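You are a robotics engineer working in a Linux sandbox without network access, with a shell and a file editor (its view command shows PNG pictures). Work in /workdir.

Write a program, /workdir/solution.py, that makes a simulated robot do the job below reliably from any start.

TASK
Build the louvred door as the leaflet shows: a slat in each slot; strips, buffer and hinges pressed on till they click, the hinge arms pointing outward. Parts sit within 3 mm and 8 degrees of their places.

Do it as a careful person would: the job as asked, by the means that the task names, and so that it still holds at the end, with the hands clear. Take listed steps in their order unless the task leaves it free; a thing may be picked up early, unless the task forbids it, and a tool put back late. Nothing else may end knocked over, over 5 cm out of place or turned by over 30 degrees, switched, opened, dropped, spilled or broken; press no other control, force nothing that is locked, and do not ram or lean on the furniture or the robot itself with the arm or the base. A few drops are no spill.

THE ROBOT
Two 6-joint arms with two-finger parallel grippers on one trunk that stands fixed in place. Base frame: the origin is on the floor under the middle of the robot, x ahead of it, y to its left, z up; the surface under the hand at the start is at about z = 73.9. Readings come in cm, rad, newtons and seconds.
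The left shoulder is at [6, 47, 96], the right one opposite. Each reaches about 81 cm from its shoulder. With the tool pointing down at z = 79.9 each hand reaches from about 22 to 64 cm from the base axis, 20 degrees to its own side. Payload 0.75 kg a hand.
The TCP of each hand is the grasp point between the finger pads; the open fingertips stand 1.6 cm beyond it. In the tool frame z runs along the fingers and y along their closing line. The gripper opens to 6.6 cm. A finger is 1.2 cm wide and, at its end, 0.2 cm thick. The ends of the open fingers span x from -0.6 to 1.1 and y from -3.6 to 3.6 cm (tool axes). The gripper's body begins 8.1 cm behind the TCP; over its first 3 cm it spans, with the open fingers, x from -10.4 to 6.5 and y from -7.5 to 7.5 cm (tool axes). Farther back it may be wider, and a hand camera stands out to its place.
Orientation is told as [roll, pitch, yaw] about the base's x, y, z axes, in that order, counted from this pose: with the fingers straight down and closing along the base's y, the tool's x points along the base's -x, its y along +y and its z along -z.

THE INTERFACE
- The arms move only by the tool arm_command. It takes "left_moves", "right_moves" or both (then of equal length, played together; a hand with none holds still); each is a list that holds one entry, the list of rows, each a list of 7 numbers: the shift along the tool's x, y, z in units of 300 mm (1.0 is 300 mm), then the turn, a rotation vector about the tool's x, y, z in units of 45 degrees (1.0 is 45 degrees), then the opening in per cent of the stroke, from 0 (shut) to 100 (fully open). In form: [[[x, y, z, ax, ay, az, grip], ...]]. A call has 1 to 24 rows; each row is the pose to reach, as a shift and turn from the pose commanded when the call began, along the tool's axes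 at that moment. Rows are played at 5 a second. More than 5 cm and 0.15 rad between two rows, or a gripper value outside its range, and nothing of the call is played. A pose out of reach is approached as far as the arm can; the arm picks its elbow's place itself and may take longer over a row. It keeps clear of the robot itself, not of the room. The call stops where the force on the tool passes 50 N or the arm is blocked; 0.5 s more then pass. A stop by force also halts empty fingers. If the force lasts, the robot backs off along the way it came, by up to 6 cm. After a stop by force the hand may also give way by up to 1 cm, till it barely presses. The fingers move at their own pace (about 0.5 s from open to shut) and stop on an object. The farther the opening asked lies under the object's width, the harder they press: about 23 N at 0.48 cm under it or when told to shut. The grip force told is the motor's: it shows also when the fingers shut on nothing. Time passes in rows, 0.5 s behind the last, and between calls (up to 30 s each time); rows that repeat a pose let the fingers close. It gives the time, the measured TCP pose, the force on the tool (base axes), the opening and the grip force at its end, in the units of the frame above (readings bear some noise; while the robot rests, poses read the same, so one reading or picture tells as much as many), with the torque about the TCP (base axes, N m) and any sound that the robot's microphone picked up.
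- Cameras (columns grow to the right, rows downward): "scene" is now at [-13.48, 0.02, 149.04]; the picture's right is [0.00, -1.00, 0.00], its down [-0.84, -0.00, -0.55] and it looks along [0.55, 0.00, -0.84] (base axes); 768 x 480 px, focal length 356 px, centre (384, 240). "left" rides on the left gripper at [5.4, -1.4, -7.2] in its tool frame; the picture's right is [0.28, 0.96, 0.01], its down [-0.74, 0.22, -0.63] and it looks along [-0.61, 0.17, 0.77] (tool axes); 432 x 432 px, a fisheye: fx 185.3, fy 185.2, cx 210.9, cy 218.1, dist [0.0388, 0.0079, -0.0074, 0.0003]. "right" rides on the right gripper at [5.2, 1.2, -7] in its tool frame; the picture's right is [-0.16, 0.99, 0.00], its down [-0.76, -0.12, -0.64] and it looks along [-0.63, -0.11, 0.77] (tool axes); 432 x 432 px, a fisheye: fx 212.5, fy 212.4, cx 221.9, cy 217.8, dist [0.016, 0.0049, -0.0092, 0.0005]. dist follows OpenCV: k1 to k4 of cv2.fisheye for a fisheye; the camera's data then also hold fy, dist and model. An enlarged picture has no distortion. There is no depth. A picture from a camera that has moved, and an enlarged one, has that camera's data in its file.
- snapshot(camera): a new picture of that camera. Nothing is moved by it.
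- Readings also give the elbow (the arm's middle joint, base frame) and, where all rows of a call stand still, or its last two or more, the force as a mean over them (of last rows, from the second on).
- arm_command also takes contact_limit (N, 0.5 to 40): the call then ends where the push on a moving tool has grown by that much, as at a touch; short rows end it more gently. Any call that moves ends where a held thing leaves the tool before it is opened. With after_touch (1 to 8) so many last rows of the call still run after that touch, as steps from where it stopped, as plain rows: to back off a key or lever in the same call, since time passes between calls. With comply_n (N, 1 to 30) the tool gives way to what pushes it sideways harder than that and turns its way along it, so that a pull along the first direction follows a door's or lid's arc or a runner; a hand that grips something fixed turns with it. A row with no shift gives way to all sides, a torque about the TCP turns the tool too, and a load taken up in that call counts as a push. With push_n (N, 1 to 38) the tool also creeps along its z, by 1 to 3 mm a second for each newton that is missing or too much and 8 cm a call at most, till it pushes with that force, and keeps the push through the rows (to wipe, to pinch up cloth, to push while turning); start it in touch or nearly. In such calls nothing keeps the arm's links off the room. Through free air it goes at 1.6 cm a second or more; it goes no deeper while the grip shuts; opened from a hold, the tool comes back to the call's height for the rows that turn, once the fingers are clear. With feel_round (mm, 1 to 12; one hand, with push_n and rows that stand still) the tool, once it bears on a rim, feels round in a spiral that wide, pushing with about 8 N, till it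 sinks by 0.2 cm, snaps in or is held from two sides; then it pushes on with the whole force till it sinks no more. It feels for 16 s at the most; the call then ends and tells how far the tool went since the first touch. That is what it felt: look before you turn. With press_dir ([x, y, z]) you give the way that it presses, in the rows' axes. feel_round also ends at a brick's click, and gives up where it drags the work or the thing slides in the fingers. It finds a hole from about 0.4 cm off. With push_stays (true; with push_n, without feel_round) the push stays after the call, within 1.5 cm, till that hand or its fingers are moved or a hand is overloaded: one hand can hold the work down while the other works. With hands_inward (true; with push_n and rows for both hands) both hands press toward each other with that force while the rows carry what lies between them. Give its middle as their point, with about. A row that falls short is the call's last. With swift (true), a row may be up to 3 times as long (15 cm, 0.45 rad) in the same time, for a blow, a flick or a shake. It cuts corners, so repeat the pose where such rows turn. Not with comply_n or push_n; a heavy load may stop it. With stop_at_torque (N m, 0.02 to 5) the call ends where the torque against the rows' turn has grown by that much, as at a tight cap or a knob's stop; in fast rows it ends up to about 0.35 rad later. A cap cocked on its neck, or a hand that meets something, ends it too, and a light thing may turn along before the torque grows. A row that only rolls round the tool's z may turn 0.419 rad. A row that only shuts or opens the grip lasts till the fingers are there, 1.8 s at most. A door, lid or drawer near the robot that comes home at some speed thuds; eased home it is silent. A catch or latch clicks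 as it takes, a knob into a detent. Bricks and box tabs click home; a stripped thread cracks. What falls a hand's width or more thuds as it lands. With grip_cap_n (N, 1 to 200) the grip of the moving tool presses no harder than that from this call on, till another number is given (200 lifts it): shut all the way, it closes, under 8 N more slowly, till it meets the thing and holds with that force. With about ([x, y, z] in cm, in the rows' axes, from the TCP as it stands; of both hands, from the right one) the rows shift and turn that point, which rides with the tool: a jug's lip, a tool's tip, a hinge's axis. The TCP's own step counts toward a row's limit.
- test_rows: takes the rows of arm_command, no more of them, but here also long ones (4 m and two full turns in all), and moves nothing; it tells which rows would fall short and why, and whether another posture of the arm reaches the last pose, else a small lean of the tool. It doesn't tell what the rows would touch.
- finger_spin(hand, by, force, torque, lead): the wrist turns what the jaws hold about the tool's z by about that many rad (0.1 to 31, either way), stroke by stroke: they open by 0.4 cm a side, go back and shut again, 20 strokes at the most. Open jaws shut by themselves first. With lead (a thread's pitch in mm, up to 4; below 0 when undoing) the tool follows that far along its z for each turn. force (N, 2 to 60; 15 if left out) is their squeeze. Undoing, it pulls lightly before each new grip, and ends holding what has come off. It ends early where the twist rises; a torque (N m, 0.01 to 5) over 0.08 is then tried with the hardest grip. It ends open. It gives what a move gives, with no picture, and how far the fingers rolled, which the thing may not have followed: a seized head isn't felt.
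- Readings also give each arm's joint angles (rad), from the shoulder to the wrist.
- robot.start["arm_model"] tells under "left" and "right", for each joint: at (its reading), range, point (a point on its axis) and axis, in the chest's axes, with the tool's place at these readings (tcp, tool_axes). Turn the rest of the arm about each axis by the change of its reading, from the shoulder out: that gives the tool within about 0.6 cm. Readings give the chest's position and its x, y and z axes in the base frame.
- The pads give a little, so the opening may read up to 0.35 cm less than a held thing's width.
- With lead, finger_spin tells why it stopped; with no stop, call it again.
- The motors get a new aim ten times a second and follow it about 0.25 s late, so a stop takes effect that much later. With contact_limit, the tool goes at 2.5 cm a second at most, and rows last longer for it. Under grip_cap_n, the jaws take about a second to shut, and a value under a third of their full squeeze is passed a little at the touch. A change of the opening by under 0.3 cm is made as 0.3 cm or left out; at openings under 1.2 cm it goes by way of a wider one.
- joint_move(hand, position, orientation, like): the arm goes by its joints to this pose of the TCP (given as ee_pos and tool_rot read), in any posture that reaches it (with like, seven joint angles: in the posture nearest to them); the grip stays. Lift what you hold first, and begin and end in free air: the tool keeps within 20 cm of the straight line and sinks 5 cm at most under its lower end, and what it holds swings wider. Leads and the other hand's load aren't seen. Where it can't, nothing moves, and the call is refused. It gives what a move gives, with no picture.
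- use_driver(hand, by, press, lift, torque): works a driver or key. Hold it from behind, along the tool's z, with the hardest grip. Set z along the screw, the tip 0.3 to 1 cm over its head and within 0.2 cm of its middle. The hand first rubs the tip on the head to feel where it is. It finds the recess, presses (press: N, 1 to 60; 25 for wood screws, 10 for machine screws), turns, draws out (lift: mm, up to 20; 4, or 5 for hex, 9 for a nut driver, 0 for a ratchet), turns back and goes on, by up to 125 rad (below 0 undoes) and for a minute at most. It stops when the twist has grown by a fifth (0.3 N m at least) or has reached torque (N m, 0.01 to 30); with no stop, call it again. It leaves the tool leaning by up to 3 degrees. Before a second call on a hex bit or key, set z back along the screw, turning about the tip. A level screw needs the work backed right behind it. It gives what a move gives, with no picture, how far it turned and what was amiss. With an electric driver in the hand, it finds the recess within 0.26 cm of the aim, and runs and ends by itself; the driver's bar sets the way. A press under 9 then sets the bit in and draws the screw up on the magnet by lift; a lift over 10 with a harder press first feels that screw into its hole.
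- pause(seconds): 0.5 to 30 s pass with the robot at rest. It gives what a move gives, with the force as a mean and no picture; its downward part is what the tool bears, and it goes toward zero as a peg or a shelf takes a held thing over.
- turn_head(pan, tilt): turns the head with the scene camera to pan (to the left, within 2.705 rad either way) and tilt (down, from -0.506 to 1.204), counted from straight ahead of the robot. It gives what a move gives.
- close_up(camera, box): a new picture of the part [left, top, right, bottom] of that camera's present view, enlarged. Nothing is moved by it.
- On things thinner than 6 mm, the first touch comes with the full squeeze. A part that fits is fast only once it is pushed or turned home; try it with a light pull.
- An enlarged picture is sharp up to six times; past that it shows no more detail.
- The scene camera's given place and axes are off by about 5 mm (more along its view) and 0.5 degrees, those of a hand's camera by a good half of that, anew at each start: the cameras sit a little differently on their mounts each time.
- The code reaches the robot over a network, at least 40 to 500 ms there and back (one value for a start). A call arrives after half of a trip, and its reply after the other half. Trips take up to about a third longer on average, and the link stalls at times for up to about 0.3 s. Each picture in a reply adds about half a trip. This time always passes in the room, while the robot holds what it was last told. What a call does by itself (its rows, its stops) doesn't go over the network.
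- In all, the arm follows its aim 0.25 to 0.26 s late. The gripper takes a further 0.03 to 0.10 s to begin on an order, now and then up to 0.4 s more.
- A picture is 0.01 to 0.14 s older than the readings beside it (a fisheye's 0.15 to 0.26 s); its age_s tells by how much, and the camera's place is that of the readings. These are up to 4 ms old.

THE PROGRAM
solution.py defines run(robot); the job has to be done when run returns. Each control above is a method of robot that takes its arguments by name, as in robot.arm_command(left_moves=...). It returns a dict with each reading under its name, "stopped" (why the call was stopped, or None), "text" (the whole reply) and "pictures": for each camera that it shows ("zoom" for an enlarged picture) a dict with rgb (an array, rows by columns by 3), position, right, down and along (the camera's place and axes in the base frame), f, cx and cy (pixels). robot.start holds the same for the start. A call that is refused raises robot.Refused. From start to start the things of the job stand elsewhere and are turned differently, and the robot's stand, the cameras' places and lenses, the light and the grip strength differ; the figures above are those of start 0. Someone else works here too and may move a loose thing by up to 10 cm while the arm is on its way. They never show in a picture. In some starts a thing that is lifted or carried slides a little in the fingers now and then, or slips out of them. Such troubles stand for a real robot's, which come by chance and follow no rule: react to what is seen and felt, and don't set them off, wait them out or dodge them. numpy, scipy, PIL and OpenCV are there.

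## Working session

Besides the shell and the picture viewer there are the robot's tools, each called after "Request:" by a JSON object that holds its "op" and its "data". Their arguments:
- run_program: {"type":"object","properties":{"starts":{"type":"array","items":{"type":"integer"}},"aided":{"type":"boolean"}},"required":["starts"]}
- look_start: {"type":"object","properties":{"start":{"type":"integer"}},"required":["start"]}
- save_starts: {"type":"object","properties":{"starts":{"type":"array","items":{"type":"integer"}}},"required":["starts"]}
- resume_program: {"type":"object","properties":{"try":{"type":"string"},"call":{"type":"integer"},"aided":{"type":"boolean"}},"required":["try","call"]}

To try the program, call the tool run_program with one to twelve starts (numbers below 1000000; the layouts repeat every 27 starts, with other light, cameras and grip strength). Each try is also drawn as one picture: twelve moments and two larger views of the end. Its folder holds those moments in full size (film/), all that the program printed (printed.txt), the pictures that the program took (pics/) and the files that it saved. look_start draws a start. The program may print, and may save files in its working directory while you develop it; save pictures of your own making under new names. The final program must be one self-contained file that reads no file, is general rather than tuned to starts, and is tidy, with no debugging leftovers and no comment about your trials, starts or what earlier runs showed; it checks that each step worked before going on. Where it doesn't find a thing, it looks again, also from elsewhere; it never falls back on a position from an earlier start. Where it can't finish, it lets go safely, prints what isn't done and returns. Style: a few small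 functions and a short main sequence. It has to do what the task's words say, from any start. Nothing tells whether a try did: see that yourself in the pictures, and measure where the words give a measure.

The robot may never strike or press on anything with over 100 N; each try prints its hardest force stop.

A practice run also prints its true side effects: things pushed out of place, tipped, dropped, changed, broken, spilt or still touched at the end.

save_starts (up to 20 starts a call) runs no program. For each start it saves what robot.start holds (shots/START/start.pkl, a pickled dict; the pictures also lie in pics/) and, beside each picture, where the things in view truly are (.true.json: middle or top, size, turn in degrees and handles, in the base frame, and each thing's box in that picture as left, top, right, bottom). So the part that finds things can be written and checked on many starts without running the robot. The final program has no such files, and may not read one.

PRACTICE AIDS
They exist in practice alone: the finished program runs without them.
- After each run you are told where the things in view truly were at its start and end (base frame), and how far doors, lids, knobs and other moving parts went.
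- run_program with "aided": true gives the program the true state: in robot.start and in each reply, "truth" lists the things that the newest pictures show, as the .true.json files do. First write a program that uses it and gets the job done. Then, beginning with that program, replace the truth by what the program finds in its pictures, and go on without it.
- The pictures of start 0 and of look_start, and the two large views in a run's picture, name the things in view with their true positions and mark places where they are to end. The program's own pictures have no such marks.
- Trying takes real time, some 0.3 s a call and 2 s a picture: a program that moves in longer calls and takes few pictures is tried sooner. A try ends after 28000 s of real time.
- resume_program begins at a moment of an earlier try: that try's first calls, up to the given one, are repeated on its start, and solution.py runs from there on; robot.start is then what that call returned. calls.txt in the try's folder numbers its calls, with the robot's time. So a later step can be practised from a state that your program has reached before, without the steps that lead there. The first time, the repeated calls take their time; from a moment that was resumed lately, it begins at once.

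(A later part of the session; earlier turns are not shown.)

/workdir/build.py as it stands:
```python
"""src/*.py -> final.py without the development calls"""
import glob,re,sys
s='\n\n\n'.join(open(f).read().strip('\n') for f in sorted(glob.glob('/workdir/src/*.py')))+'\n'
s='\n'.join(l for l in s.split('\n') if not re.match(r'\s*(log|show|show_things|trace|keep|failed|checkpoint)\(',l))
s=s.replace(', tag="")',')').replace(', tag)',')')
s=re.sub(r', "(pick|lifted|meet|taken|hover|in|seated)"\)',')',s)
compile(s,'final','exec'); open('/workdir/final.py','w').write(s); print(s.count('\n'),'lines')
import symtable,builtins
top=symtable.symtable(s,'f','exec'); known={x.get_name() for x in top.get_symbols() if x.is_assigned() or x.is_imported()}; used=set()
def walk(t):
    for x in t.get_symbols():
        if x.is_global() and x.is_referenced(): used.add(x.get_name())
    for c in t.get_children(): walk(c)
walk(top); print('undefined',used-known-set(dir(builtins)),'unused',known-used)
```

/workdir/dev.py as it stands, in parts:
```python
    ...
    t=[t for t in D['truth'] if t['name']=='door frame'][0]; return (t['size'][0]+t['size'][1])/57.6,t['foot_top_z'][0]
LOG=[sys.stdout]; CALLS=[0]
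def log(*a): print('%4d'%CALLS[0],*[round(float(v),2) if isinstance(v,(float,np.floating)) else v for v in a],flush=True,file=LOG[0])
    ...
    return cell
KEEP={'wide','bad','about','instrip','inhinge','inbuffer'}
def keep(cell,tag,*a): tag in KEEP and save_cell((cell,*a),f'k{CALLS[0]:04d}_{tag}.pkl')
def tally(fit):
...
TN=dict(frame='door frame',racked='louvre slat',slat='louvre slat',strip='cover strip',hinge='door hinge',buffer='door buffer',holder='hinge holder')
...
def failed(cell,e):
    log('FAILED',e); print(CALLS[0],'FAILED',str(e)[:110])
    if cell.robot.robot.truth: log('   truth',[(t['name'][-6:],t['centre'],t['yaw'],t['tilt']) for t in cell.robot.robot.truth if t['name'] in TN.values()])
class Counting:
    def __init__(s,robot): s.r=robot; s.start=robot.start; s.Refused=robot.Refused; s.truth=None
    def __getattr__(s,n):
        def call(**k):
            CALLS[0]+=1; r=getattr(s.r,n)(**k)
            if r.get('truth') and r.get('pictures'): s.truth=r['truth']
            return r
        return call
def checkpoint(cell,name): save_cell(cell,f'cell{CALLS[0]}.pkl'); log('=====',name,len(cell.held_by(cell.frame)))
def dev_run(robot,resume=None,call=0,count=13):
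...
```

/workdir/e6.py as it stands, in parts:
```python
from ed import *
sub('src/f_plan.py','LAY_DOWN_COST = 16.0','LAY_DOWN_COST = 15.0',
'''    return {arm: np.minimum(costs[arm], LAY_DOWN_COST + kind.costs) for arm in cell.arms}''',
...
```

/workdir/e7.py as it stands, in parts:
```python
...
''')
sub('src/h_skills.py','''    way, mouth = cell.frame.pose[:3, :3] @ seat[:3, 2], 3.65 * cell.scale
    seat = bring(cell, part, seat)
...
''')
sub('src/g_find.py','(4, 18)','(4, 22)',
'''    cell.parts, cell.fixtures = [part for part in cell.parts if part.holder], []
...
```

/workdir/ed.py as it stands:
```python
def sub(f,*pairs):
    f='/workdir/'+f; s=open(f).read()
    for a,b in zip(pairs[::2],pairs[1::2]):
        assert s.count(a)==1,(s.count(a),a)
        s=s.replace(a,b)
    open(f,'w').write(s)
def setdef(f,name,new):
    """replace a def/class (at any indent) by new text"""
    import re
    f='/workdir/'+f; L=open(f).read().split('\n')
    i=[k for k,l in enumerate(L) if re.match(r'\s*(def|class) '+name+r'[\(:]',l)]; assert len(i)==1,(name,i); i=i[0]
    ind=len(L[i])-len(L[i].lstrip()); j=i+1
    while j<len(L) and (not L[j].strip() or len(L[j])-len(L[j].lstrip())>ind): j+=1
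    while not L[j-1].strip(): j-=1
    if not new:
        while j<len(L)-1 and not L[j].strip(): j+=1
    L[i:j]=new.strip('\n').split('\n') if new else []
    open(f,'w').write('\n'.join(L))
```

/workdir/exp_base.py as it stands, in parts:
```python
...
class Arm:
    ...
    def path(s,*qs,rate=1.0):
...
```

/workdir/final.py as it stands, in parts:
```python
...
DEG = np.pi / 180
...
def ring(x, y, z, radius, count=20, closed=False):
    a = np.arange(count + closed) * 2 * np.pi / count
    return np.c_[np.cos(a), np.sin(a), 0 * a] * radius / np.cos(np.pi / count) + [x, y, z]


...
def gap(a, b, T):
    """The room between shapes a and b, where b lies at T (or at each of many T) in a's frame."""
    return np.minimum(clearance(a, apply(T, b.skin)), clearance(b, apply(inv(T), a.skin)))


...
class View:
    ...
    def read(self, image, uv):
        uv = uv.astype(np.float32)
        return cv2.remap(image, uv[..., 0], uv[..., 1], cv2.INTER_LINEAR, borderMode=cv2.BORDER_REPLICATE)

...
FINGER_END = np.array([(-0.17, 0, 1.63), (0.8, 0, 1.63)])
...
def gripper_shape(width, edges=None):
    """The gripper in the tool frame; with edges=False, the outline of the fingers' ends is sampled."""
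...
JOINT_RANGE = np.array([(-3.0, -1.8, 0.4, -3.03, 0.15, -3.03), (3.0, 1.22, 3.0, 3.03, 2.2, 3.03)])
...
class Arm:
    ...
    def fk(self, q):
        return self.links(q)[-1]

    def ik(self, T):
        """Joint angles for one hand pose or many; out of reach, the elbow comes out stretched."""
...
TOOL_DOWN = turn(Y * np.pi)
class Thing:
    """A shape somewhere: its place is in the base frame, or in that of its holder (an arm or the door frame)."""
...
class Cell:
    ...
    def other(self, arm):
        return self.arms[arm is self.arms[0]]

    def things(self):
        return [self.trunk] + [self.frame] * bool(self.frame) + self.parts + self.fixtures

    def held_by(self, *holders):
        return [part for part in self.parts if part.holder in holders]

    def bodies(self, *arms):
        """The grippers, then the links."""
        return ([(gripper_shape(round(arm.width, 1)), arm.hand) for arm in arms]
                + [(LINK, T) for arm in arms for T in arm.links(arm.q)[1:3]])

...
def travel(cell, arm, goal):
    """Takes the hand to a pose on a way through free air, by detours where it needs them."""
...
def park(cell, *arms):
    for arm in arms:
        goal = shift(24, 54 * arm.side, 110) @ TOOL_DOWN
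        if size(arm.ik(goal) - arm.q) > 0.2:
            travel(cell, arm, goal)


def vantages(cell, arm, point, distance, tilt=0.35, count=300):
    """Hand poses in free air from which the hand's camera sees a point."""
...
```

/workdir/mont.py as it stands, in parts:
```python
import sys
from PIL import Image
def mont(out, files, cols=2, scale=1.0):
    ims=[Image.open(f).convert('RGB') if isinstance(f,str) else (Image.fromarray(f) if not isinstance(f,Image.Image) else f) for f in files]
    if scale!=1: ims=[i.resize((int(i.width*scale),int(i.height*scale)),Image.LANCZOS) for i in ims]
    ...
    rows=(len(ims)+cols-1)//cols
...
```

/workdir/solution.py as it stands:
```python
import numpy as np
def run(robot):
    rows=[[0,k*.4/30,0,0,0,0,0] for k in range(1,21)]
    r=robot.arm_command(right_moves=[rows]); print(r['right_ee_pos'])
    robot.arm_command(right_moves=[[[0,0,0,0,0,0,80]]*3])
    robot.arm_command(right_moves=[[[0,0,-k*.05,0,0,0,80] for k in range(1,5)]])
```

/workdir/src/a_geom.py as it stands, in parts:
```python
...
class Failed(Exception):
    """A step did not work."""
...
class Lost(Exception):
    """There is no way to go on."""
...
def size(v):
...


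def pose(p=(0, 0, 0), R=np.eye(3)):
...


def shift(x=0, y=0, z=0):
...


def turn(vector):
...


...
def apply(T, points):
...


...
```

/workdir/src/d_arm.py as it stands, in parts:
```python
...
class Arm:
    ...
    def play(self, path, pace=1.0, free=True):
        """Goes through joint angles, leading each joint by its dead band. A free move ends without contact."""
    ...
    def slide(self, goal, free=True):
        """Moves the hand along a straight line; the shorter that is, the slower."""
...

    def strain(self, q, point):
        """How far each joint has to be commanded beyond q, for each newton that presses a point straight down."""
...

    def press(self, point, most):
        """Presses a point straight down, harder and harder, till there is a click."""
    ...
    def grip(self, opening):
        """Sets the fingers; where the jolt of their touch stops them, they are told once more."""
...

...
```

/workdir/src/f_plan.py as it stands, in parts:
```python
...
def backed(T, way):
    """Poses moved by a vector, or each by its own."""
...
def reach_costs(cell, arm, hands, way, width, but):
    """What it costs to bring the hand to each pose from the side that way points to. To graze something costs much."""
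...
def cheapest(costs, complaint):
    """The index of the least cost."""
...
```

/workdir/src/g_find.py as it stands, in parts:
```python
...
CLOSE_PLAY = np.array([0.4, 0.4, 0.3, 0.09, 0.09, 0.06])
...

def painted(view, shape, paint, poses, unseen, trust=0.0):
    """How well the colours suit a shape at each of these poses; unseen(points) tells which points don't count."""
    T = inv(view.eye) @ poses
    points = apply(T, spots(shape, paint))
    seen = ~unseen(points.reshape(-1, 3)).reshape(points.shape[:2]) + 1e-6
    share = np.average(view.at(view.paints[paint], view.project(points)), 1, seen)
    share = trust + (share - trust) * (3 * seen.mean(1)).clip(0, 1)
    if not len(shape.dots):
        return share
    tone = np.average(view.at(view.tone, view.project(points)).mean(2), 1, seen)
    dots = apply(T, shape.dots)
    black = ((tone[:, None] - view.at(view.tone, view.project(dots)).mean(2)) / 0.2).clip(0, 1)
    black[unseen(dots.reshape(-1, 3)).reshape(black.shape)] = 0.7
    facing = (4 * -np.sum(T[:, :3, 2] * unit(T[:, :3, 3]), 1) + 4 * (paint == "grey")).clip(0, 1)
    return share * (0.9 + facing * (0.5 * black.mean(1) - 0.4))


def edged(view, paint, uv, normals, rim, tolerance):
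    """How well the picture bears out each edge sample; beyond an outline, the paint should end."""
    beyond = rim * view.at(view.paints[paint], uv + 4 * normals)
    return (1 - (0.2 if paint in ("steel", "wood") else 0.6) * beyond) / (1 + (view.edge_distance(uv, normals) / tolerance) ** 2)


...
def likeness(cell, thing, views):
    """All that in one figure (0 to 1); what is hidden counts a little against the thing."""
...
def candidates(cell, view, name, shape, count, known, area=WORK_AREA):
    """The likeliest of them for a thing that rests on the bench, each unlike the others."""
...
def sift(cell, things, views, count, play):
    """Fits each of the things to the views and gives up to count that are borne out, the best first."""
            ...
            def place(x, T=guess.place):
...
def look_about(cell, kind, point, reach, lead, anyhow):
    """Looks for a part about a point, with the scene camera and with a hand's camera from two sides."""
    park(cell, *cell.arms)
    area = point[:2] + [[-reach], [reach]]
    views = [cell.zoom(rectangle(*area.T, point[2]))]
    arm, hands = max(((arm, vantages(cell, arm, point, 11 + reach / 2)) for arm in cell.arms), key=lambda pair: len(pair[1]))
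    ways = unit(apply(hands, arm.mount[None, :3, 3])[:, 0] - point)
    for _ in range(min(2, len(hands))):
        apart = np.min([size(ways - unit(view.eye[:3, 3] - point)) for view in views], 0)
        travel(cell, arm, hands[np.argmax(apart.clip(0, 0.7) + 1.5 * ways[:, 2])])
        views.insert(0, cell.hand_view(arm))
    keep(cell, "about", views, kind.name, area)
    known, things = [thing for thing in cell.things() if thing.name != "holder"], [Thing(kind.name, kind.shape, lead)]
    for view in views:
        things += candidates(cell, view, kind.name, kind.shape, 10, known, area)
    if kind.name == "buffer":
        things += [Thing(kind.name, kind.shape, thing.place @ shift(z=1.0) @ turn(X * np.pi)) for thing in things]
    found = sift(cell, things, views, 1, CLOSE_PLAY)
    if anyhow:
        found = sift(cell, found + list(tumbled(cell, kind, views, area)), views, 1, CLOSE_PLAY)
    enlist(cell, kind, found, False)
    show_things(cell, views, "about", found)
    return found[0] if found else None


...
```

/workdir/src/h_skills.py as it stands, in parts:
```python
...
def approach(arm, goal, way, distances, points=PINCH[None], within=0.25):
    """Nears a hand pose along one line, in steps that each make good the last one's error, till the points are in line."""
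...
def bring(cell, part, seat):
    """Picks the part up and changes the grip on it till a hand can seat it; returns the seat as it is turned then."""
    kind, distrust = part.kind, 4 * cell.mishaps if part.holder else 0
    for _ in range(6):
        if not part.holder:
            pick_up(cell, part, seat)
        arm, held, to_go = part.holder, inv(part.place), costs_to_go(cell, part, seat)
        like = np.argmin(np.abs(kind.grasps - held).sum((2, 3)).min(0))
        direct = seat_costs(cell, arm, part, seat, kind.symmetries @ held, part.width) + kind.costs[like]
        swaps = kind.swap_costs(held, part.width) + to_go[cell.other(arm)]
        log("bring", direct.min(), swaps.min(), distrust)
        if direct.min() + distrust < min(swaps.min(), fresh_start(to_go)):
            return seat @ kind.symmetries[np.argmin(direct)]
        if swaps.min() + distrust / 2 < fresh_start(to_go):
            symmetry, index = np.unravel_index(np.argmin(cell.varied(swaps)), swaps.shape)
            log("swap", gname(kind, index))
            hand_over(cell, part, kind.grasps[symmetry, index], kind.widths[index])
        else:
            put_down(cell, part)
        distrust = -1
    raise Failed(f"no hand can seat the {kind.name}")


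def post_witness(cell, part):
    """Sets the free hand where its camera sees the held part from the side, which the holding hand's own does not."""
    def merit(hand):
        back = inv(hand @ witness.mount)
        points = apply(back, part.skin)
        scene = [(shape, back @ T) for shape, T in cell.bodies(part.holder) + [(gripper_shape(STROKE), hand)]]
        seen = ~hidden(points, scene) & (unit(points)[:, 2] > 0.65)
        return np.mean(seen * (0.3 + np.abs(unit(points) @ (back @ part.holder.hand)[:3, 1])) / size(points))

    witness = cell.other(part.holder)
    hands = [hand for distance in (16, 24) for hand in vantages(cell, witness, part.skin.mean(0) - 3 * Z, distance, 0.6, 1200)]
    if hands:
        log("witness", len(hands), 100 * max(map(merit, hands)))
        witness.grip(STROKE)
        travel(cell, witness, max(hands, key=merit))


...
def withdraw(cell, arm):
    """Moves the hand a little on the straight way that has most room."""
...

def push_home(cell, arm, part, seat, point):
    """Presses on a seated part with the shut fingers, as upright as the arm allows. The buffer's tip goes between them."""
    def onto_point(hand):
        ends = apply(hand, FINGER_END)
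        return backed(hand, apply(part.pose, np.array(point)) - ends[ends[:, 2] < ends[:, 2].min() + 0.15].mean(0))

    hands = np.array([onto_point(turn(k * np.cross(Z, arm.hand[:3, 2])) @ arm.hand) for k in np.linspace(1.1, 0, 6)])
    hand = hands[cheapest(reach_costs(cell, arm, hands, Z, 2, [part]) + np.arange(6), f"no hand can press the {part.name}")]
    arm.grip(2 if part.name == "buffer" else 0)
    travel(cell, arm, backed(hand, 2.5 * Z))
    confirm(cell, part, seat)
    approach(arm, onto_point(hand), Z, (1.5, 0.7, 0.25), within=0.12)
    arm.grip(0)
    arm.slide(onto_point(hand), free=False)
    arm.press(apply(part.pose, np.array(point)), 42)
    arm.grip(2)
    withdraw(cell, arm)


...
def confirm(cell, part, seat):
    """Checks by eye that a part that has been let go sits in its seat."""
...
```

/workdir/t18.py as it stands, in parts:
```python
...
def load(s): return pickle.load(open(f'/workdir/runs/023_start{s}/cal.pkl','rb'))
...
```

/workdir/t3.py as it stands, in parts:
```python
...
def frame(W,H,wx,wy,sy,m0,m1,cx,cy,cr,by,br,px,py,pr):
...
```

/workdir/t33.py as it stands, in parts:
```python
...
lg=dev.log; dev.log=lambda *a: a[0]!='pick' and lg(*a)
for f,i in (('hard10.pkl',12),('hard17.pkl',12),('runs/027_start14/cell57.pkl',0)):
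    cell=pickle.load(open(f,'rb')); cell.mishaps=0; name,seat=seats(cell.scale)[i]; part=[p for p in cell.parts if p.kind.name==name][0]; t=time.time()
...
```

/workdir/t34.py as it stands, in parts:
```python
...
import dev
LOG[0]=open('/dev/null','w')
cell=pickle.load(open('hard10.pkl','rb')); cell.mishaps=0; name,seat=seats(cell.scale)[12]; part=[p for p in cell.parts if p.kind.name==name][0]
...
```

View /workdir/v.png

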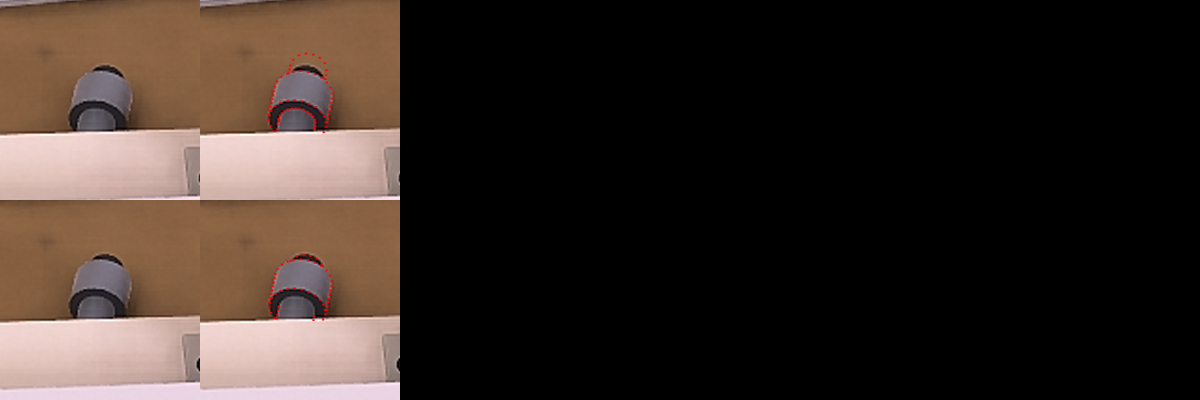

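```bash
cd /workdir && cat > t41.py <<'E'
from dev import *
import dev
LOG[0]=open('/dev/null','w')
src=open('src/g_find.py').read(); i=src.index('def painted'); j=src.index('def edged'); P0=dev.painted
exec(src[i:j].replace('black.mean(1)','black.max(1)'),dev.__dict__); P1=dev.painted
exec(src[i:j].replace('black.mean(1)','np.sort(black,1)[:,-2:].mean(1)'),dev.__dict__); P2=dev.painted
for f in sorted(glob.glob('runs/02[78]_start*/k*_about.pkl')):
    if int(f.split('/k')[1][:4])<700 or ('027_start1' in f and f[14:16] in('10','17') and int(f.split('/k')[1][:4])<1040): continue
    cell,views,name,area=pickle.load(open(f,'rb')); K=cell.kinds[name]
    if name!='buffer': continue
    dev.painted=P0
    p=sift(cell,[t for v in views for t in candidates(cell,v,name,K.shape,10,cell.things(),area)],views,1,CLOSE_PLAY)
    if not p: continue
    q=Thing(name,K.shape,p[0].place@shift(z=1)@turn(X*np.pi)); sift(cell,[q],views,1,CLOSE_PLAY); out=[]
    for P,d in ((P0,K.shape.dots),(P0,ring(0,0,1.6,.2,4)),(P1,ring(0,0,1.6,.2,4)),(P2,ring(0,0,1.65,.2,4))):
        dev.painted=P; K.shape.dots=d*(1 if d is K.shape.dots else cell.scale); out.append('%d/%d'%tuple(100*likeness(cell,t,views) for t in (p[0],q)))
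    print(f[5:],len(views),*out,flush=True)
E
timeout 560 python t41.py
```

```text
027_start10/k1043_about.pkl 3 44/20 45/22 46/27 45/28
027_start10/k1059_about.pkl 3 48/20 48/23 48/31 51/30
027_start11/k0783_about.pkl 3 69/24 71/25 74/27 74/26
027_start13/k0807_about.pkl 3 57/18 56/18 57/19 57/19
027_start15/k0800_about.pkl 3 62/21 59/22 65/26 63/24
027_start16/k0906_about.pkl 3 44/15 42/17 44/24 42/19
027_start17/k1049_about.pkl 3 63/23 63/24 63/26 63/25
027_start17/k1058_about.pkl 1 56/23 56/23 56/23 56/23
027_start17/k1066_about.pkl 1 56/23 56/23 56/23 56/23
027_start18/k0779_about.pkl 3 66/20 66/22 66/27 66/25
028_start28/k1076_about.pkl 3 69/20 69/22 69/25 69/23
028_start29/k1488_about.pkl 3 51/20 55/23 66/32 59/28
028_start33/k0992_about.pkl 3 65/26 61/26 78/26 76/26
028_start35/k1214_about.pkl 3 57/26 63/27 69/29 70/27
028_start36/k1075_about.pkl 3 73/22 73/25 73/29 73/27
028_start37/k0925_about.pkl 1 58/39 40/39 58/39 58/39
028_start37/k1043_about.pkl 3 58/25 58/23 58/26 58/25
028_start39/k0884_about.pkl 3 71/20 71/22 71/25 71/23
028_start41/k0801_about.pkl 3 48/18 47/18 48/18 48/18
028_start44/k1108_about.pkl 3 58/20 59/22 61/25 61/25
028_start45/k1196_about.pkl 3 77/25 71/26 77/30 77/27
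```

```bash
cd /workdir && cat > e8.py <<'E'
from ed import *
sub('src/g_find.py','''    if kind.name == "buffer":
        things += [Thing(kind.name, kind.shape, thing.place @ shift(z=1.0) @ turn(X * np.pi)) for thing in things]
''','',
'''    arm, hands = max(((arm, vantages(cell, arm, point, 11 + reach / 2)) for arm in cell.arms), key=lambda pair: len(pair[1]))
''','''    for k in (1, 1.4, 2):
        arm, hands = max(((arm, vantages(cell, arm, point, k * (11 + reach / 2), 0.35 * k)) for arm in cell.arms), key=lambda pair: len(pair[1]))
        if len(hands) > 3:
            break
''')
setdef('src/f_plan.py','seat_costs','''
def press_costs(cell, arm, hands, width, part):
    """The same for a press, which needs room for a command far below the hand."""
    costs = reach_costs(cell, arm, hands, Z, width, [part])
    fine = np.isfinite(costs)
    if fine.any():
        aims = np.array([q + 42 * arm.strain(q, T[:3, 3]) - arm.offset for q, T in zip(arm.ik(hands[fine]), hands[fine])])
        room = gap(cell.trunk.bulk, gripper_shape(2), np.array([arm.fk(q) for q in aims]))
        costs[fine] += 12 * ((room < -0.2) | np.any(aims != aims.clip(*JOINT_RANGE), 1))
    return costs


def seat_costs(cell, arm, part, seat, grasps, width):
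    """A slat is let go before it is home, and is held by its faces for that, so that no finger is under it."""
    if part.kind.name != "slat":
        return press_costs(cell, arm, cell.frame.pose @ seat @ shift(z=0.15) @ grasps, width + 0.3, part)
    goal = cell.frame.pose @ seat @ shift(z=1.0)
    return reach_costs(cell, arm, goal @ grasps, goal[:3, 2], width + 0.3, [part]) + (np.inf if width > 1 else 0)
''')
setdef('src/h_skills.py','push_home','''
def push_home(cell, part, seat, point):
    """Presses on a seated part with shut fingers, as upright as an arm allows. The buffer's tip goes between them."""
    def onto_point(hand):
        ends = apply(hand, FINGER_END)
        return backed(hand, apply(part.pose, np.array(point)) - ends[ends[:, 2] < ends[:, 2].min() + 0.15].mean(0))

    hands = np.array([onto_point(turn(Z * yaw * DEG) @ turn(Y * lean * DEG) @ TOOL_DOWN)
                      for yaw in range(0, 360, 20) for lean in range(-50, 51, 10)])
    costs = [press_costs(cell, arm, hands, 2, part) + 10 * hands[:, 2, 2] + 0.3 * size(arm.ik(hands) - arm.q) for arm in cell.arms]
    side, index = cheapest(costs, f"no hand can press the {part.name}")
    arm, hand = cell.arms[side], hands[index]
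    log("push", arm.name, hand[:3, 2], np.min(costs))
    park(cell, cell.other(arm))
    arm.grip(2 if part.name == "buffer" else 0)
    travel(cell, arm, backed(hand, 2.5 * Z))
    post_witness(cell, arm, part)
    confirm(cell, part, seat)
    approach(arm, onto_point(hand), Z, (1.5, 0.7, 0.25), within=0.12)
    arm.grip(0)
    arm.slide(onto_point(hand), free=False)
    arm.press(apply(part.pose, np.array(point)), 42)
    arm.grip(2)
    withdraw(cell, arm)
''')
sub('src/h_skills.py','push_home(cell, arm, part, seat, point)','push_home(cell, part, seat, point)',
'def post_witness(cell, part):','def post_witness(cell, arm, part):',
'''"""Sets the free hand where its camera sees the held part from the side, which the holding hand's own does not."""''',
'''"""Sets the other hand where its camera sees the part from the side, which this arm's own does not."""''',
'cell.bodies(part.holder) +','cell.bodies(arm) +','(back @ part.holder.hand)','(back @ arm.hand)',
'witness = cell.other(part.holder)','witness = cell.other(arm)',
'''    post_witness(cell, part)
''','''    post_witness(cell, arm, part)
''')
E
python e8.py && python build.py && python t33.py && python st.py 028 && grep -h "press" runs/028_*/log.txt | grep True | awk '{print $3}' | sort -n | uniq -c; for s in runs/028_*; do echo $s $(awk '/=====/{if(p)printf "%s%d ",substr(n,1,2),$1-p; p=$1; n=$3}' $s/log.txt); done
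```

```text
1828 lines
undefined set() unused {'run'}
   0 make room inf [inf inf inf inf inf inf inf inf 48. 27.]
hold right 0.8
10s
   0 make room 40.47 [44.  7.  7.  8. 23.  8. 16. 19. 18.]
hold left 0.5
16s
   0 make room inf [inf inf inf  4.]
hold left 0.5
1s
('buffer', 'hover') 27 min [0.5  0.48 0.41] q10 [0.61 0.56 0.43] med [0.71 0.67 0.51]
('buffer', 'in') 12 min [0.58 0.37 0.43] q10 [0.6  0.56 0.44] med [0.71 0.66 0.51]
('buffer', 'lifted') 11 min [0.33 0.32 0.19] q10 [0.52 0.56 0.32] med [0.74 0.7  0.51]
('buffer', 'meet') 12 min [0.24 0.18 0.  ] q10 [0.47 0.44 0.5 ] med [0.73 0.67 0.71]
('buffer', 'pick') 14 min [0.43 0.43 0.34] q10 [0.54 0.48 0.43] med [0.77 0.7  0.76]
('buffer', 'seated') 2 min [0.62 0.55 0.5 ] q10 [0.62 0.55 0.5 ] med [0.65 0.56 0.51]
('buffer', 'taken') 10 min [0.7  0.61 0.45] q10 [0.71 0.64 0.49] med [0.75 0.69 0.6 ]
('hinge', 'hover') 64 min [0.58 0.45 0.49] q10 [0.62 0.56 0.51] med [0.69 0.62 0.64]
('hinge', 'in') 32 min [0.58 0.53 0.51] q10 [0.62 0.54 0.51] med [0.68 0.61 0.62]
('hinge', 'lifted') 21 min [0.62 0.53 0.51] q10 [0.66 0.59 0.66] med [0.73 0.67 0.86]
('hinge', 'meet') 15 min [0.63 0.52 0.83] q10 [0.63 0.58 0.85] med [0.66 0.61 0.88]
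('hinge', 'pick') 21 min [0.65 0.6  0.46] q10 [0.67 0.62 0.51] med [0.73 0.7  0.86]
('hinge', 'seated') 3 min [0.18 0.14 0.46] q10 [0.28 0.24 0.47] med [0.68 0.65 0.51]
('hinge', 'taken') 15 min [0.61 0.54 0.67] q10 [0.64 0.55 0.8 ] med [0.67 0.62 0.87]
('slat', 'hover') 218 min [0.76 0.59 0.29] q10 [0.81 0.7  0.46] med [0.87 0.79 0.64]
('slat', 'in') 109 min [0.72 0.62 0.42] q10 [0.8  0.69 0.53] med [0.88 0.79 0.67]
('slat', 'lifted') 80 min [0.7  0.55 0.15] q10 [0.78 0.64 0.28] med [0.88 0.79 0.67]
('slat', 'meet') 57 min [0.75 0.58 0.  ] q10 [0.81 0.66 0.11] med [0.85 0.76 0.33]
('slat', 'pick') 88 min [0.32 0.23 0.03] q10 [0.83 0.69 0.43] med [0.89 0.84 0.83]
('slat', 'seated') 80 min [0.81 0.61 0.29] q10 [0.91 0.7  0.48] med [0.95 0.7  0.61]
('slat', 'taken') 57 min [0.72 0.54 0.  ] q10 [0.8  0.67 0.14] med [0.84 0.74 0.36]
('strip', 'hover') 58 min [0.61 0.44 0.37] q10 [0.65 0.52 0.49] med [0.71 0.63 0.57]
('strip', 'in') 29 min [0.62 0.47 0.22] q10 [0.65 0.53 0.39] med [0.69 0.6  0.56]
('strip', 'lifted') 20 min [0.69 0.6  0.39] q10 [0.74 0.64 0.55] med [0.79 0.73 0.64]
('strip', 'meet') 3 min [0.63 0.59 0.41] q10 [0.64 0.6  0.45] med [0.66 0.63 0.59]
('strip', 'pick') 20 min [0.73 0.56 0.55] q10 [0.76 0.65 0.59] med [0.81 0.73 0.69]
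('strip', 'taken') 3 min [0.61 0.56 0.43] q10 [0.61 0.56 0.45] med [0.61 0.58 0.53]
('buffer', 'hover') 26 med [2.2  0.08 0.06 2.17 0.01 0.01 0.  ] q90 [3.03 0.17 0.15 3.02 0.01 0.02 0.01] max [3.56 0.21 0.51 3.54 0.02 0.07 0.02]
('buffer', 'in') 12 med [0.17 0.06 0.02 0.15 0.01 0.01 0.  ] q90 [1.68 0.07 0.26 1.67 0.02 0.01 0.01] max [2.02 0.09 0.41 2.02 0.02 0.02 0.01]
('buffer', 'seated') 2 med [0.04 0.02 0.05 0.04 0.   0.   0.01] q90 [0.04 0.04 0.06 0.04 0.   0.   0.01] max [0.04 0.05 0.06 0.04 0.01 0.   0.01]
('hinge', 'hover') 64 med [2.52 0.07 0.08 2.36 0.01 0.   0.  ] q90 [3.17 0.24 0.23 3.14 0.02 0.01 0.01] max [3.9  0.45 0.56 3.87 0.07 0.03 0.01]
('hinge', 'in') 32 med [0.38 0.05 0.04 0.34 0.01 0.01 0.  ] q90 [1.32 0.12 0.2  1.26 0.02 0.02 0.01] max [1.71 0.36 0.42 1.66 0.03 0.03 0.02]
('hinge', 'seated') 2 med [0.23 0.05 0.04 0.15 0.01 0.01 0.01] q90 [0.3  0.09 0.06 0.21 0.02 0.01 0.02] max [0.32 0.09 0.07 0.23 0.02 0.01 0.02]
('slat', 'hover') 218 med [4.75 0.08 0.08 4.67 0.   0.   0.  ] q90 [5.61 0.23 0.33 5.56 0.01 0.01 0.01] max [6.24 0.45 0.74 6.11 0.05 0.04 0.03]
('slat', 'in') 109 med [2.71 0.06 0.08 2.68 0.   0.   0.  ] q90 [3.48 0.35 0.36 3.23 0.01 0.01 0.01] max [4.18 0.55 0.54 4.08 0.08 0.03 0.03]
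('slat', 'seated') 80 med [0.07 0.06 0.   0.02 0.   0.01 0.  ] q90 [0.1  0.08 0.02 0.04 0.   0.01 0.  ] max [0.13 0.11 0.08 0.06 0.01 0.02 0.  ]
('strip', 'hover') 58 med [2.24 0.07 0.09 2.1  0.   0.01 0.  ] q90 [3.37 0.21 0.22 3.2  0.01 0.04 0.01] max [3.52 0.7  0.75 3.49 0.02 0.06 0.01]
('strip', 'in') 29 med [0.53 0.06 0.05 0.42 0.   0.01 0.  ] q90 [1.19 0.2  0.09 1.12 0.01 0.03 0.01] max [1.58 0.32 0.14 1.55 0.03 0.05 0.01]
     17 15.96
      2 17.64
     10 22.8
      1 25.2
     14 27.74
      5 31.54
      1 34.86
runs/028_start28 sl207 sl51 sl51 sl51 sl52 sl52 sl50 sl50 st59 st96 hi208 hi79
runs/028_start29 sl73 sl74 sl73 sl73 sl72 sl72 sl129 sl509 st57 st57 hi147 hi83
runs/028_start33 sl74 sl73 sl74 sl70 sl73 sl73 sl71 sl100 st56 st82 hi100 hi79
runs/028_start35 sl73 sl97 sl74 sl75 sl150 sl72 sl121 sl100 st57 st82 hi150 hi95
runs/028_start36 sl93 sl75 sl72 sl74 sl74 sl74 sl72 sl98 st110 st59 hi127 hi62
runs/028_start37 sl70 sl74 sl74 sl71 sl74 sl72 sl72 sl74 st59 st62 hi79 hi82
runs/028_start39 sl48 sl49 sl49 sl51 sl50 sl77 sl77 sl52 st108 st73 hi123 hi59
runs/028_start41 sl70 sl54 sl53 sl51 sl51 sl50 sl50 sl76 st83 st80 hi58 hi57
runs/028_start44 sl71 sl73 sl73 sl124 sl97 sl73 sl95 sl60 st87 st63 hi81 hi103
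runs/028_start45 sl276 sl96 sl76 sl71 sl71 sl76 sl76 sl74 st88 st81 hi82 hi60
```

```bash
cd /workdir && python - <<'E'
from ed import *
sub('dev.py',"s.truth=r['truth']\n","s.truth=r['truth']\n            if r.get('truth') and k=={'camera':'scene'}: s.scene_truth=r['truth']; s.pending and log('   NOW',[(t['centre'],t['yaw'],t['tilt']) for t in r['truth'] if t['name']==TN[s.pending] and not (s.pending=='slat' and t['tilt'] in (54,55,56,89,90,91,124,125,126))]); s.pending=None\n",
"s.truth=None\n","s.truth=s.scene_truth=s.pending=None\n",
"def keep(cell,tag,*a): tag in KEEP and","def keep(cell,tag,*a): cell.truth=getattr(getattr(cell.robot,'robot',None),'scene_truth',None); tag in KEEP and",
"KEEP={'wide','bad','about','instrip','inhinge','inbuffer'}","KEEP={'bad','about'}",
"            CALLS[0]+=1; r=","            if CALLS[0]==LIMIT[0]: LIMIT[0]=0; raise Lost('too many calls')\n            CALLS[0]+=1; r=",
"LOG=[sys.stdout];","LIMIT=[2600]; LOG=[sys.stdout];")
open('dev.py','a').write('''
def with_drops(robot,which=None):
    """opens the fingers once for some of the seats, on a random move"""
    rng=np.random.default_rng(int(abs(sum(robot.start['left_ee_pos'])*1e4))+SEED[0]); play=Arm.play; cells=[]; cp=checkpoint
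    plan={i:int(rng.choice([0,0,1,1,2,3])) for i in (which or [rng.integers(0,4),rng.integers(4,8),rng.integers(8,10),rng.integers(10,12),12])}
    def check(cell,name): cells[:]=[cell]; cp(cell,name)
    def dropping(arm,path,pace=1.0,free=True):
        cell=cells and cells[0]; held=cell and cell.held_by(arm); i=cell and len(cell.held_by(cell.frame))
        if held and i in plan:
            plan[i]-=1
            if plan[i]<0:
                del plan[i]; u=rng.uniform(.3,1)*len(path); k=int(u); P=[arm.q]+list(path)
                play(arm,P[1:k+1]+[P[k]+(u-k)*(P[k+1]-P[k])],pace); log('DROP',held[0].name,held[0].pose[:3,3]); print(CALLS[0],'DROP',held[0].name,held[0].pose[:3,3].round())
                arm.grip(min(arm.width+1.5,STROKE)); arm.grip(0); cell.robot.robot.pending=held[0].name; raise Failed('dropped')
        play(arm,path,pace,free)
    Arm.play=dropping; globals()['checkpoint']=check
SEED=[0]
''')
sub('dev.py',"print(CALLS[0],'FAILED',str(e)[:110])","str(e)!='dropped' and print(CALLS[0],'F',str(e)[4:44])")
E
cat > sol_drop.py <<'E'
import sys; sys.path.insert(0,'/workdir')
import dev
def run(robot):
    dev.with_drops(robot); dev.dev_run(robot)
E
cp sol_drop.py solution.py; python -c "import dev"
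```

```text
(no output)
```

Request:
{"op": "run_program", "data": {"starts": [27,30,31,32,34,38], "aided": true}}

```text
start 27: the program ran to its end; ended at 2691 s after 1356 calls; force stops 1, the hardest at 51 N; side effects: none; picture: runs/031_start27/film.png
truly, at the start (base frame, cm): door frame middle [45.3, -2.9, 76.2], turned -101.0 degrees; louvre slat middle [59.4, 41.8, 76.4], turned 0.0 degrees; louvre slat middle [58.7, 38.8, 76.4], turned 0.0 degrees; louvre slat middle [58.0, 35.8, 76.4], turned 0.0 degrees; louvre slat middle [57.3, 32.8, 76.4], turned 0.0 degrees; louvre slat middle [56.6, 29.8, 76.4], turned 0.0 degrees; louvre slat middle [56.0, 26.7, 76.4], turned 0.0 degrees; louvre slat middle [55.3, 23.7, 76.4], turned 0.0 degrees; louvre slat middle [54.6, 20.7, 76.4], turned 0.0 degrees; cover strip middle [39.6, -25.6, 74.7], turned -4.0 degrees; cover strip middle [60.8, -25.3, 74.7], turned -90.0 degrees; door hinge middle [49.4, -42.7, 75.3], turned 123.0 degrees; door hinge middle [33.1, -43.4, 76.0], turned 67.0 degrees; door buffer middle [40.3, -43.1, 74.7], turned -177.0 degrees; hinge holder middle [42.4, -34.7, 74.8], turned -97.0 degrees; slat rack middle [57.0, 31.3, 74.9], turned -103.0 degrees
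truly, at the end (base frame, cm): door frame middle [45.1, -2.3, 76.2], turned -100.0 degrees; louvre slat middle [47.0, 8.4, 75.8], turned 80.0 degrees; louvre slat middle [46.3, 5.3, 75.8], turned 80.0 degrees; louvre slat middle [45.8, 2.3, 75.8], turned 80.0 degrees; louvre slat middle [45.3, -0.8, 75.8], turned 80.0 degrees; louvre slat middle [44.9, -3.9, 75.8], turned -100.0 degrees; louvre slat middle [44.4, -6.9, 75.8], turned 80.0 degrees; louvre slat middle [43.8, -9.9, 75.8], turned 80.0 degrees; louvre slat middle [43.3, -13.0, 75.8], turned 80.0 degrees; cover strip middle [37.2, -0.9, 78.3], turned 80.0 degrees; cover strip middle [53.0, -3.6, 78.3], turned -100.0 degrees; door hinge middle [59.1, 6.3, 78.4], turned -100.0 degrees; door hinge middle [55.4, -15.1, 78.4], turned -100.0 degrees; door buffer middle [34.6, -0.5, 77.8], turned -92.0 degrees; corner post middle [37.6, 80.3, 82.2], turned -96.0 degrees; plinth clip middle [40.4, -73.9, 76.1], turned -95.0 degrees
311 DROP slat [43. -7. 82.]
342 F thing is in the left hand's way
492 DROP slat [39. -4. 86.]
875 DROP strip [37. -1. 80.]
1194 DROP hinge [ 50. -27.  87.]
1282 DROP buffer [ 40. -43.  76.]
The door is built.
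real 2281 cpu 358

start 30: the program ran to its end; ended at 3014 s after 1704 calls; force stops 0; side effects: none; picture: runs/031_start30/film.png
truly, at the start (base frame, cm): door frame middle [38.6, 0.6, 77.0], turned -16.0 degrees; louvre slat middle [36.1, 35.6, 77.2], turned 81.0 degrees; louvre slat middle [37.4, 33.1, 77.2], turned 81.0 degrees; louvre slat middle [38.7, 30.6, 77.2], turned 81.0 degrees; louvre slat middle [39.9, 28.1, 77.2], turned 81.0 degrees; louvre slat middle [41.2, 25.6, 77.2], turned 81.0 degrees; louvre slat middle [42.4, 23.1, 77.2], turned 81.0 degrees; louvre slat middle [43.7, 20.5, 77.2], turned 81.0 degrees; louvre slat middle [45.0, 18.0, 77.2], turned 81.0 degrees; cover strip middle [32.3, -19.9, 75.7], turned -10.0 degrees; cover strip middle [32.1, -27.4, 75.7], turned -21.0 degrees; door hinge middle [39.4, -45.4, 76.9], turned -50.0 degrees; door hinge middle [49.0, -40.9, 76.9], turned -166.0 degrees; door buffer middle [35.7, -15.2, 75.7], turned -98.0 degrees; hinge holder middle [29.0, -37.2, 75.7], turned -99.0 degrees; slat rack middle [40.5, 26.8, 75.9], turned -63.0 degrees
truly, at the end (base frame, cm): door frame middle [39.9, 0.4, 77.0], turned -29.0 degrees; louvre slat middle [33.7, 3.8, 76.6], turned 151.0 degrees; louvre slat middle [31.3, 5.2, 76.6], turned 151.0 degrees; louvre slat middle [36.2, 2.4, 76.6], turned 151.0 degrees; louvre slat middle [38.7, 1.1, 76.6], turned 151.0 degrees; louvre slat middle [41.2, -0.2, 76.6], turned 151.0 degrees; louvre slat middle [43.6, -1.6, 76.6], turned 151.0 degrees; louvre slat middle [46.1, -2.9, 76.6], turned 151.0 degrees; louvre slat middle [48.5, -4.3, 76.6], turned 151.0 degrees; cover strip middle [36.3, -6.0, 78.9], turned 151.0 degrees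; cover strip middle [43.4, 6.8, 78.9], turned 151.0 degrees; door hinge middle [36.7, 15.0, 79.0], turned -29.0 degrees; door hinge middle [53.9, 5.4, 79.0], turned -29.0 degrees; door buffer middle [35.2, -8.0, 78.5], turned 80.0 degrees; hinge holder middle [29.0, -37.2, 75.7], turned -99.0 degrees; plinth clip middle [27.4, -74.3, 77.0], turned -99.0 degrees
296 DROP slat [ 38.  -1. 111.]
742 DROP slat [34.  5. 99.]
1022 DROP strip [36. -8. 80.]
1113 F strip is not where it should be
1131 F right arm has no free way
1249 DROP hinge [36. 12. 81.]
1458 F thing is in the left hand's way
1598 DROP buffer [35. -9. 81.]
The door is built.
real 3119 cpu 823

start 31: the program ran to its end; ended at 723 s after 531 calls; force stops 0; side effects: lv slat1 is still touched; picture: runs/031_start31/film.png
truly, at the start (base frame, cm): door frame middle [41.4, -1.5, 77.1], turned 7.0 degrees; louvre slat middle [23.5, 42.1, 77.3], turned 101.0 degrees; louvre slat middle [25.4, 40.0, 77.3], turned 101.0 degrees; louvre slat middle [27.4, 37.8, 77.3], turned 101.0 degrees; louvre slat middle [29.3, 35.7, 77.3], turned 101.0 degrees; louvre slat middle [31.3, 33.5, 77.3], turned 101.0 degrees; louvre slat middle [33.2, 31.4, 77.3], turned 101.0 degrees; louvre slat middle [35.2, 29.2, 77.3], turned 101.0 degrees; louvre slat middle [37.1, 27.1, 77.3], turned 101.0 degrees; cover strip middle [43.3, -21.1, 75.7], turned 12.0 degrees; cover strip middle [45.1, -28.9, 75.7], turned -172.0 degrees; door hinge middle [64.9, -23.2, 76.9], turned -87.0 degrees; door hinge middle [40.2, -46.4, 76.9], turned 109.0 degrees; door buffer middle [67.9, -37.8, 75.7], turned -22.0 degrees; hinge holder middle [46.8, -36.2, 75.8], turned -79.0 degrees; plinth clip middle [58.4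, -71.4, 77.1], turned -79.0 degrees
truly, at the end (base frame, cm): door frame middle [39.6, 2.0, 77.1], turned 26.0 degrees; louvre slat middle [23.7, 41.8, 77.3], turned 132.0 degrees; louvre slat middle [35.0, -3.9, 101.6], turned 75.0 degrees; louvre slat middle [35.7, 0.2, 76.7], turned 26.0 degrees; louvre slat middle [38.3, 1.5, 76.7], turned 26.0 degrees; louvre slat middle [41.0, 2.6, 76.7], turned 26.0 degrees; louvre slat middle [43.6, 4.0, 76.7], turned 26.0 degrees; louvre slat middle [46.2, 5.2, 76.7], turned 26.0 degrees; louvre slat middle [48.8, 6.5, 76.7], turned 26.0 degrees; cover strip middle [43.3, -21.1, 75.7], turned 12.0 degrees; cover strip middle [45.1, -28.9, 75.7], turned -172.0 degrees; door hinge middle [64.9, -23.2, 76.9], turned -87.0 degrees; door hinge middle [40.2, -46.4, 76.9], turned 109.0 degrees; door buffer middle [67.9, -37.8, 75.7], turned -22.0 degrees; hinge holder middle [46.8, -36.2, 75.8], turned -79.0 degrees; leaflet middle [74.1, 10.8, 88.3], turned -77.0 degrees
246 DROP slat [32. 34. 79.]
472 DROP slat [26. 40. 82.]
525 F left arm has no free way
526 F left arm has no free way
527 F left arm has no free way
528 F left arm has no free way
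529 F left arm has no free way
530 F left arm has no free way
531 F left arm has no free way
Stopped: the left arm has no free way.
Not done: 2 x slat, 2 x strip, 2 x hinge, 1 x buffer
real 633 cpu 98

start 32: the program ran to its end; ended at 4860 s after 2058 calls; force stops 0; side effects: none; picture: runs/031_start32/film.png
truly, at the start (base frame, cm): door frame middle [41.3, 8.8, 76.3], turned -175.0 degrees; louvre slat middle [45.5, 56.3, 76.5], turned 105.0 degrees; louvre slat middle [46.3, 53.5, 76.5], turned 105.0 degrees; louvre slat middle [47.0, 50.8, 76.5], turned 105.0 degrees; louvre slat middle [47.7, 48.1, 76.5], turned 105.0 degrees; louvre slat middle [48.5, 45.4, 76.5], turned 105.0 degrees; louvre slat middle [49.2, 42.6, 76.5], turned 105.0 degrees; louvre slat middle [49.9, 39.9, 76.5], turned 105.0 degrees; louvre slat middle [50.7, 37.2, 76.5], turned 105.0 degrees; cover strip middle [53.9, -9.9, 75.0], turned -174.0 degrees; cover strip middle [49.8, -14.9, 75.0], turned 4.0 degrees; door hinge middle [49.2, -23.0, 76.7], turned -86.0 degrees; door hinge middle [51.0, -31.9, 76.2], turned 137.0 degrees; door buffer middle [66.8, -22.8, 75.0], turned 30.0 degrees; slat rack middle [48.1, 46.7, 75.2], turned -75.0 degrees; hinge holder middle [44.9, -23.4, 75.0], turned -86.0 degrees
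truly, at the end (base frame, cm): door frame middle [50.7, 5.8, 76.3], turned -176.0 degrees; louvre slat middle [60.6, 6.6, 75.9], turned -176.0 degrees; louvre slat middle [57.7, 6.4, 75.9], turned -176.0 degrees; louvre slat middle [54.9, 6.2, 75.9], turned -176.0 degrees; louvre slat middle [52.1, 6.0, 75.9], turned -176.0 degrees; louvre slat middle [49.3, 5.7, 75.9], turned -176.0 degrees; louvre slat middle [46.5, 5.4, 75.9], turned -176.0 degrees; louvre slat middle [43.7, 5.3, 75.9], turned -176.0 degrees; louvre slat middle [40.8, 5.1, 75.9], turned -176.0 degrees; cover strip middle [50.2, 13.1, 78.2], turned 4.0 degrees; cover strip middle [51.3, -1.5, 78.2], turned 4.0 degrees; door hinge middle [61.5, -4.7, 78.3], turned -175.0 degrees; door hinge middle [41.8, -6.2, 78.3], turned -175.0 degrees; door buffer middle [47.6, -35.0, 75.0], turned 82.0 degrees; cupboard top middle [32.4, 76.2, 77.5], turned -171.0 degrees; board rest middle [34.4, 75.2, 74.9], turned -81.0 degrees
63 F frame is not where it should be
83 DROP slat [51. 37. 80.]
467 DROP slat [50. 48. 91.]
604 DROP strip [ 54. -10.  76.]
802 DROP hinge [ 48. -23.  80.]
873 F thing is in the right hand's way
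1026 DROP buffer [ 67. -23.  76.]
1171 F and can seat the buffer
1320 F and can seat the buffer
1466 F and can seat the buffer
1610 F and can seat the buffer
1760 F and can seat the buffer
1908 F and can seat the buffer
2056 F and can seat the buffer
Stopped: no hand can seat the buffer.
Not done: 1 x buffer
real 4912 cpu 1874

start 34: the program ran to its end; ended at 2374 s after 1223 calls; force stops 0; side effects: lv hinge1 on the floor; picture: runs/031_start34/film.png
truly, at the start (base frame, cm): door frame middle [38.5, 1.7, 76.7], turned -101.0 degrees; louvre slat middle [53.5, 44.4, 76.9], turned -178.0 degrees; louvre slat middle [52.6, 41.5, 76.9], turned -177.0 degrees; louvre slat middle [53.8, 38.8, 76.9], turned -178.0 degrees; louvre slat middle [54.0, 35.9, 76.9], turned -178.0 degrees; louvre slat middle [54.1, 33.1, 76.9], turned -178.0 degrees; louvre slat middle [54.2, 30.3, 76.9], turned -178.0 degrees; louvre slat middle [54.4, 27.5, 76.9], turned -178.0 degrees; louvre slat middle [54.5, 24.7, 76.9], turned -178.0 degrees; cover strip middle [53.5, -16.5, 75.4], turned -88.0 degrees; cover strip middle [36.9, -20.3, 75.4], turned 13.0 degrees; door hinge middle [30.1, -46.8, 76.5], turned 150.0 degrees; door hinge middle [39.7, -44.7, 76.5], turned -59.0 degrees; door buffer middle [22.8, -30.3, 75.4], turned 90.0 degrees; hinge holder middle [37.1, -31.7, 75.4], turned -62.0 degrees; slat rack middle [54.0, 34.5, 75.6], turned -87.0 degrees
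truly, at the end (base frame, cm): door frame middle [38.7, 2.0, 76.7], turned -102.0 degrees; louvre slat middle [40.7, 11.7, 76.3], turned 78.0 degrees; louvre slat middle [40.2, 8.9, 76.3], turned 78.0 degrees; louvre slat middle [39.6, 6.1, 76.3], turned 78.0 degrees; louvre slat middle [38.9, 3.4, 76.3], turned 78.0 degrees; louvre slat middle [38.5, 0.6, 76.3], turned 78.0 degrees; louvre slat middle [37.8, -2.1, 76.3], turned 78.0 degrees; louvre slat middle [37.2, -4.9, 76.3], turned 78.0 degrees; louvre slat middle [36.7, -7.7, 76.3], turned 78.0 degrees; cover strip middle [45.9, 0.5, 78.6], turned -102.0 degrees; cover strip middle [31.5, 3.6, 78.6], turned 78.0 degrees; door hinge middle [51.8, 9.3, 78.7], turned -102.0 degrees; door buffer middle [22.8, -30.3, 75.4], turned 90.0 degrees; plinth clip middle [34.8, -73.3, 76.8], turned -98.0 degrees; cupboard top middle [47.4, 67.3, 77.8], turned 156.0 degrees; leg plate middle [41.6, -74.2, 76.6], turned -98.0 degrees
215 DROP slat [54. 31. 81.]
636 DROP slat [40.  9. 80.]
874 DROP strip [ 54. -16.  76.]
969 DROP hinge [29.  4. 96.]
Stopped: a hinge is nowhere to be seen.
Not done: 1 x hinge, 1 x buffer
real 2553 cpu 780

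start 38: the program ran to its end; ended at 2378 s after 1301 calls; force stops 0; side effects: lv slat3 is still touched; lv strip0 is still touched; picture: runs/031_start38/film.png
truly, at the start (base frame, cm): door frame middle [40.0, 1.6, 75.6], turned -93.0 degrees; louvre slat middle [43.0, 47.3, 75.8], turned 67.0 degrees; louvre slat middle [41.9, 44.6, 75.8], turned 67.0 degrees; louvre slat middle [40.7, 41.8, 75.8], turned 67.0 degrees; louvre slat middle [39.5, 39.0, 75.8], turned 67.0 degrees; louvre slat middle [38.4, 36.3, 75.8], turned 67.0 degrees; louvre slat middle [37.2, 33.5, 75.8], turned 67.0 degrees; louvre slat middle [36.0, 30.7, 75.8], turned 67.0 degrees; louvre slat middle [34.9, 28.0, 75.8], turned 67.0 degrees; cover strip middle [44.7, -19.3, 74.2], turned 2.0 degrees; cover strip middle [51.7, -24.4, 74.2], turned -176.0 degrees; door hinge middle [37.5, -38.5, 75.4], turned -63.0 degrees; door hinge middle [63.3, -35.1, 75.4], turned -147.0 degrees; door buffer middle [24.7, -22.0, 74.2], turned -125.0 degrees; hinge holder middle [39.7, -32.8, 74.2], turned -90.0 degrees; slat rack middle [38.9, 37.6, 74.4], turned -113.0 degrees
truly, at the end (base frame, cm): door frame middle [26.7, 53.3, 110.5], turned -80.0 degrees; louvre slat middle [25.5, 59.8, 107.2], turned -26.0 degrees; louvre slat middle [26.0, 57.1, 108.4], turned -26.0 degrees; louvre slat middle [25.1, 62.6, 106.0], turned 154.0 degrees; louvre slat middle [26.4, 54.5, 109.8], turned 159.0 degrees; louvre slat middle [26.9, 51.7, 110.8], turned 154.0 degrees; louvre slat middle [27.4, 49.0, 112.0], turned 154.0 degrees; louvre slat middle [27.9, 46.3, 113.2], turned 154.0 degrees; louvre slat middle [28.4, 43.6, 114.4], turned 154.0 degrees; cover strip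 middle [20.1, 54.1, 115.0], turned 100.0 degrees; cover strip middle [34.7, 54.2, 109.5], turned -80.0 degrees; door hinge middle [40.2, 44.8, 112.4], turned -83.0 degrees; door buffer middle [36.9, 5.1, 74.2], turned -80.0 degrees; slat rack middle [40.1, 41.9, 74.4], turned -114.0 degrees; cupboard top middle [41.0, 70.6, 76.6], turned 173.0 degrees; corner post middle [30.9, 84.6, 80.8], turned -89.0 degrees
142 DROP slat [35. 31. 80.]
495 DROP slat [34.  1. 99.]
731 F strip is not where it should be
819 DROP strip [ 51. -24.  75.]
1020 DROP hinge [ 59. -25.  82.]
1165 DROP buffer [32. -5. 95.]
1217 F buffer is not where it should be
1254 F buffer is not where it should be
1264 F door frame is not to be seen
1272 F door frame is not to be seen
1280 F door frame is not to be seen
1288 F door frame is not to be seen
1296 F door frame is not to be seen
Stopped: the door frame is not to be seen.
Not done: 1 x buffer
real 2374 cpu 459
```

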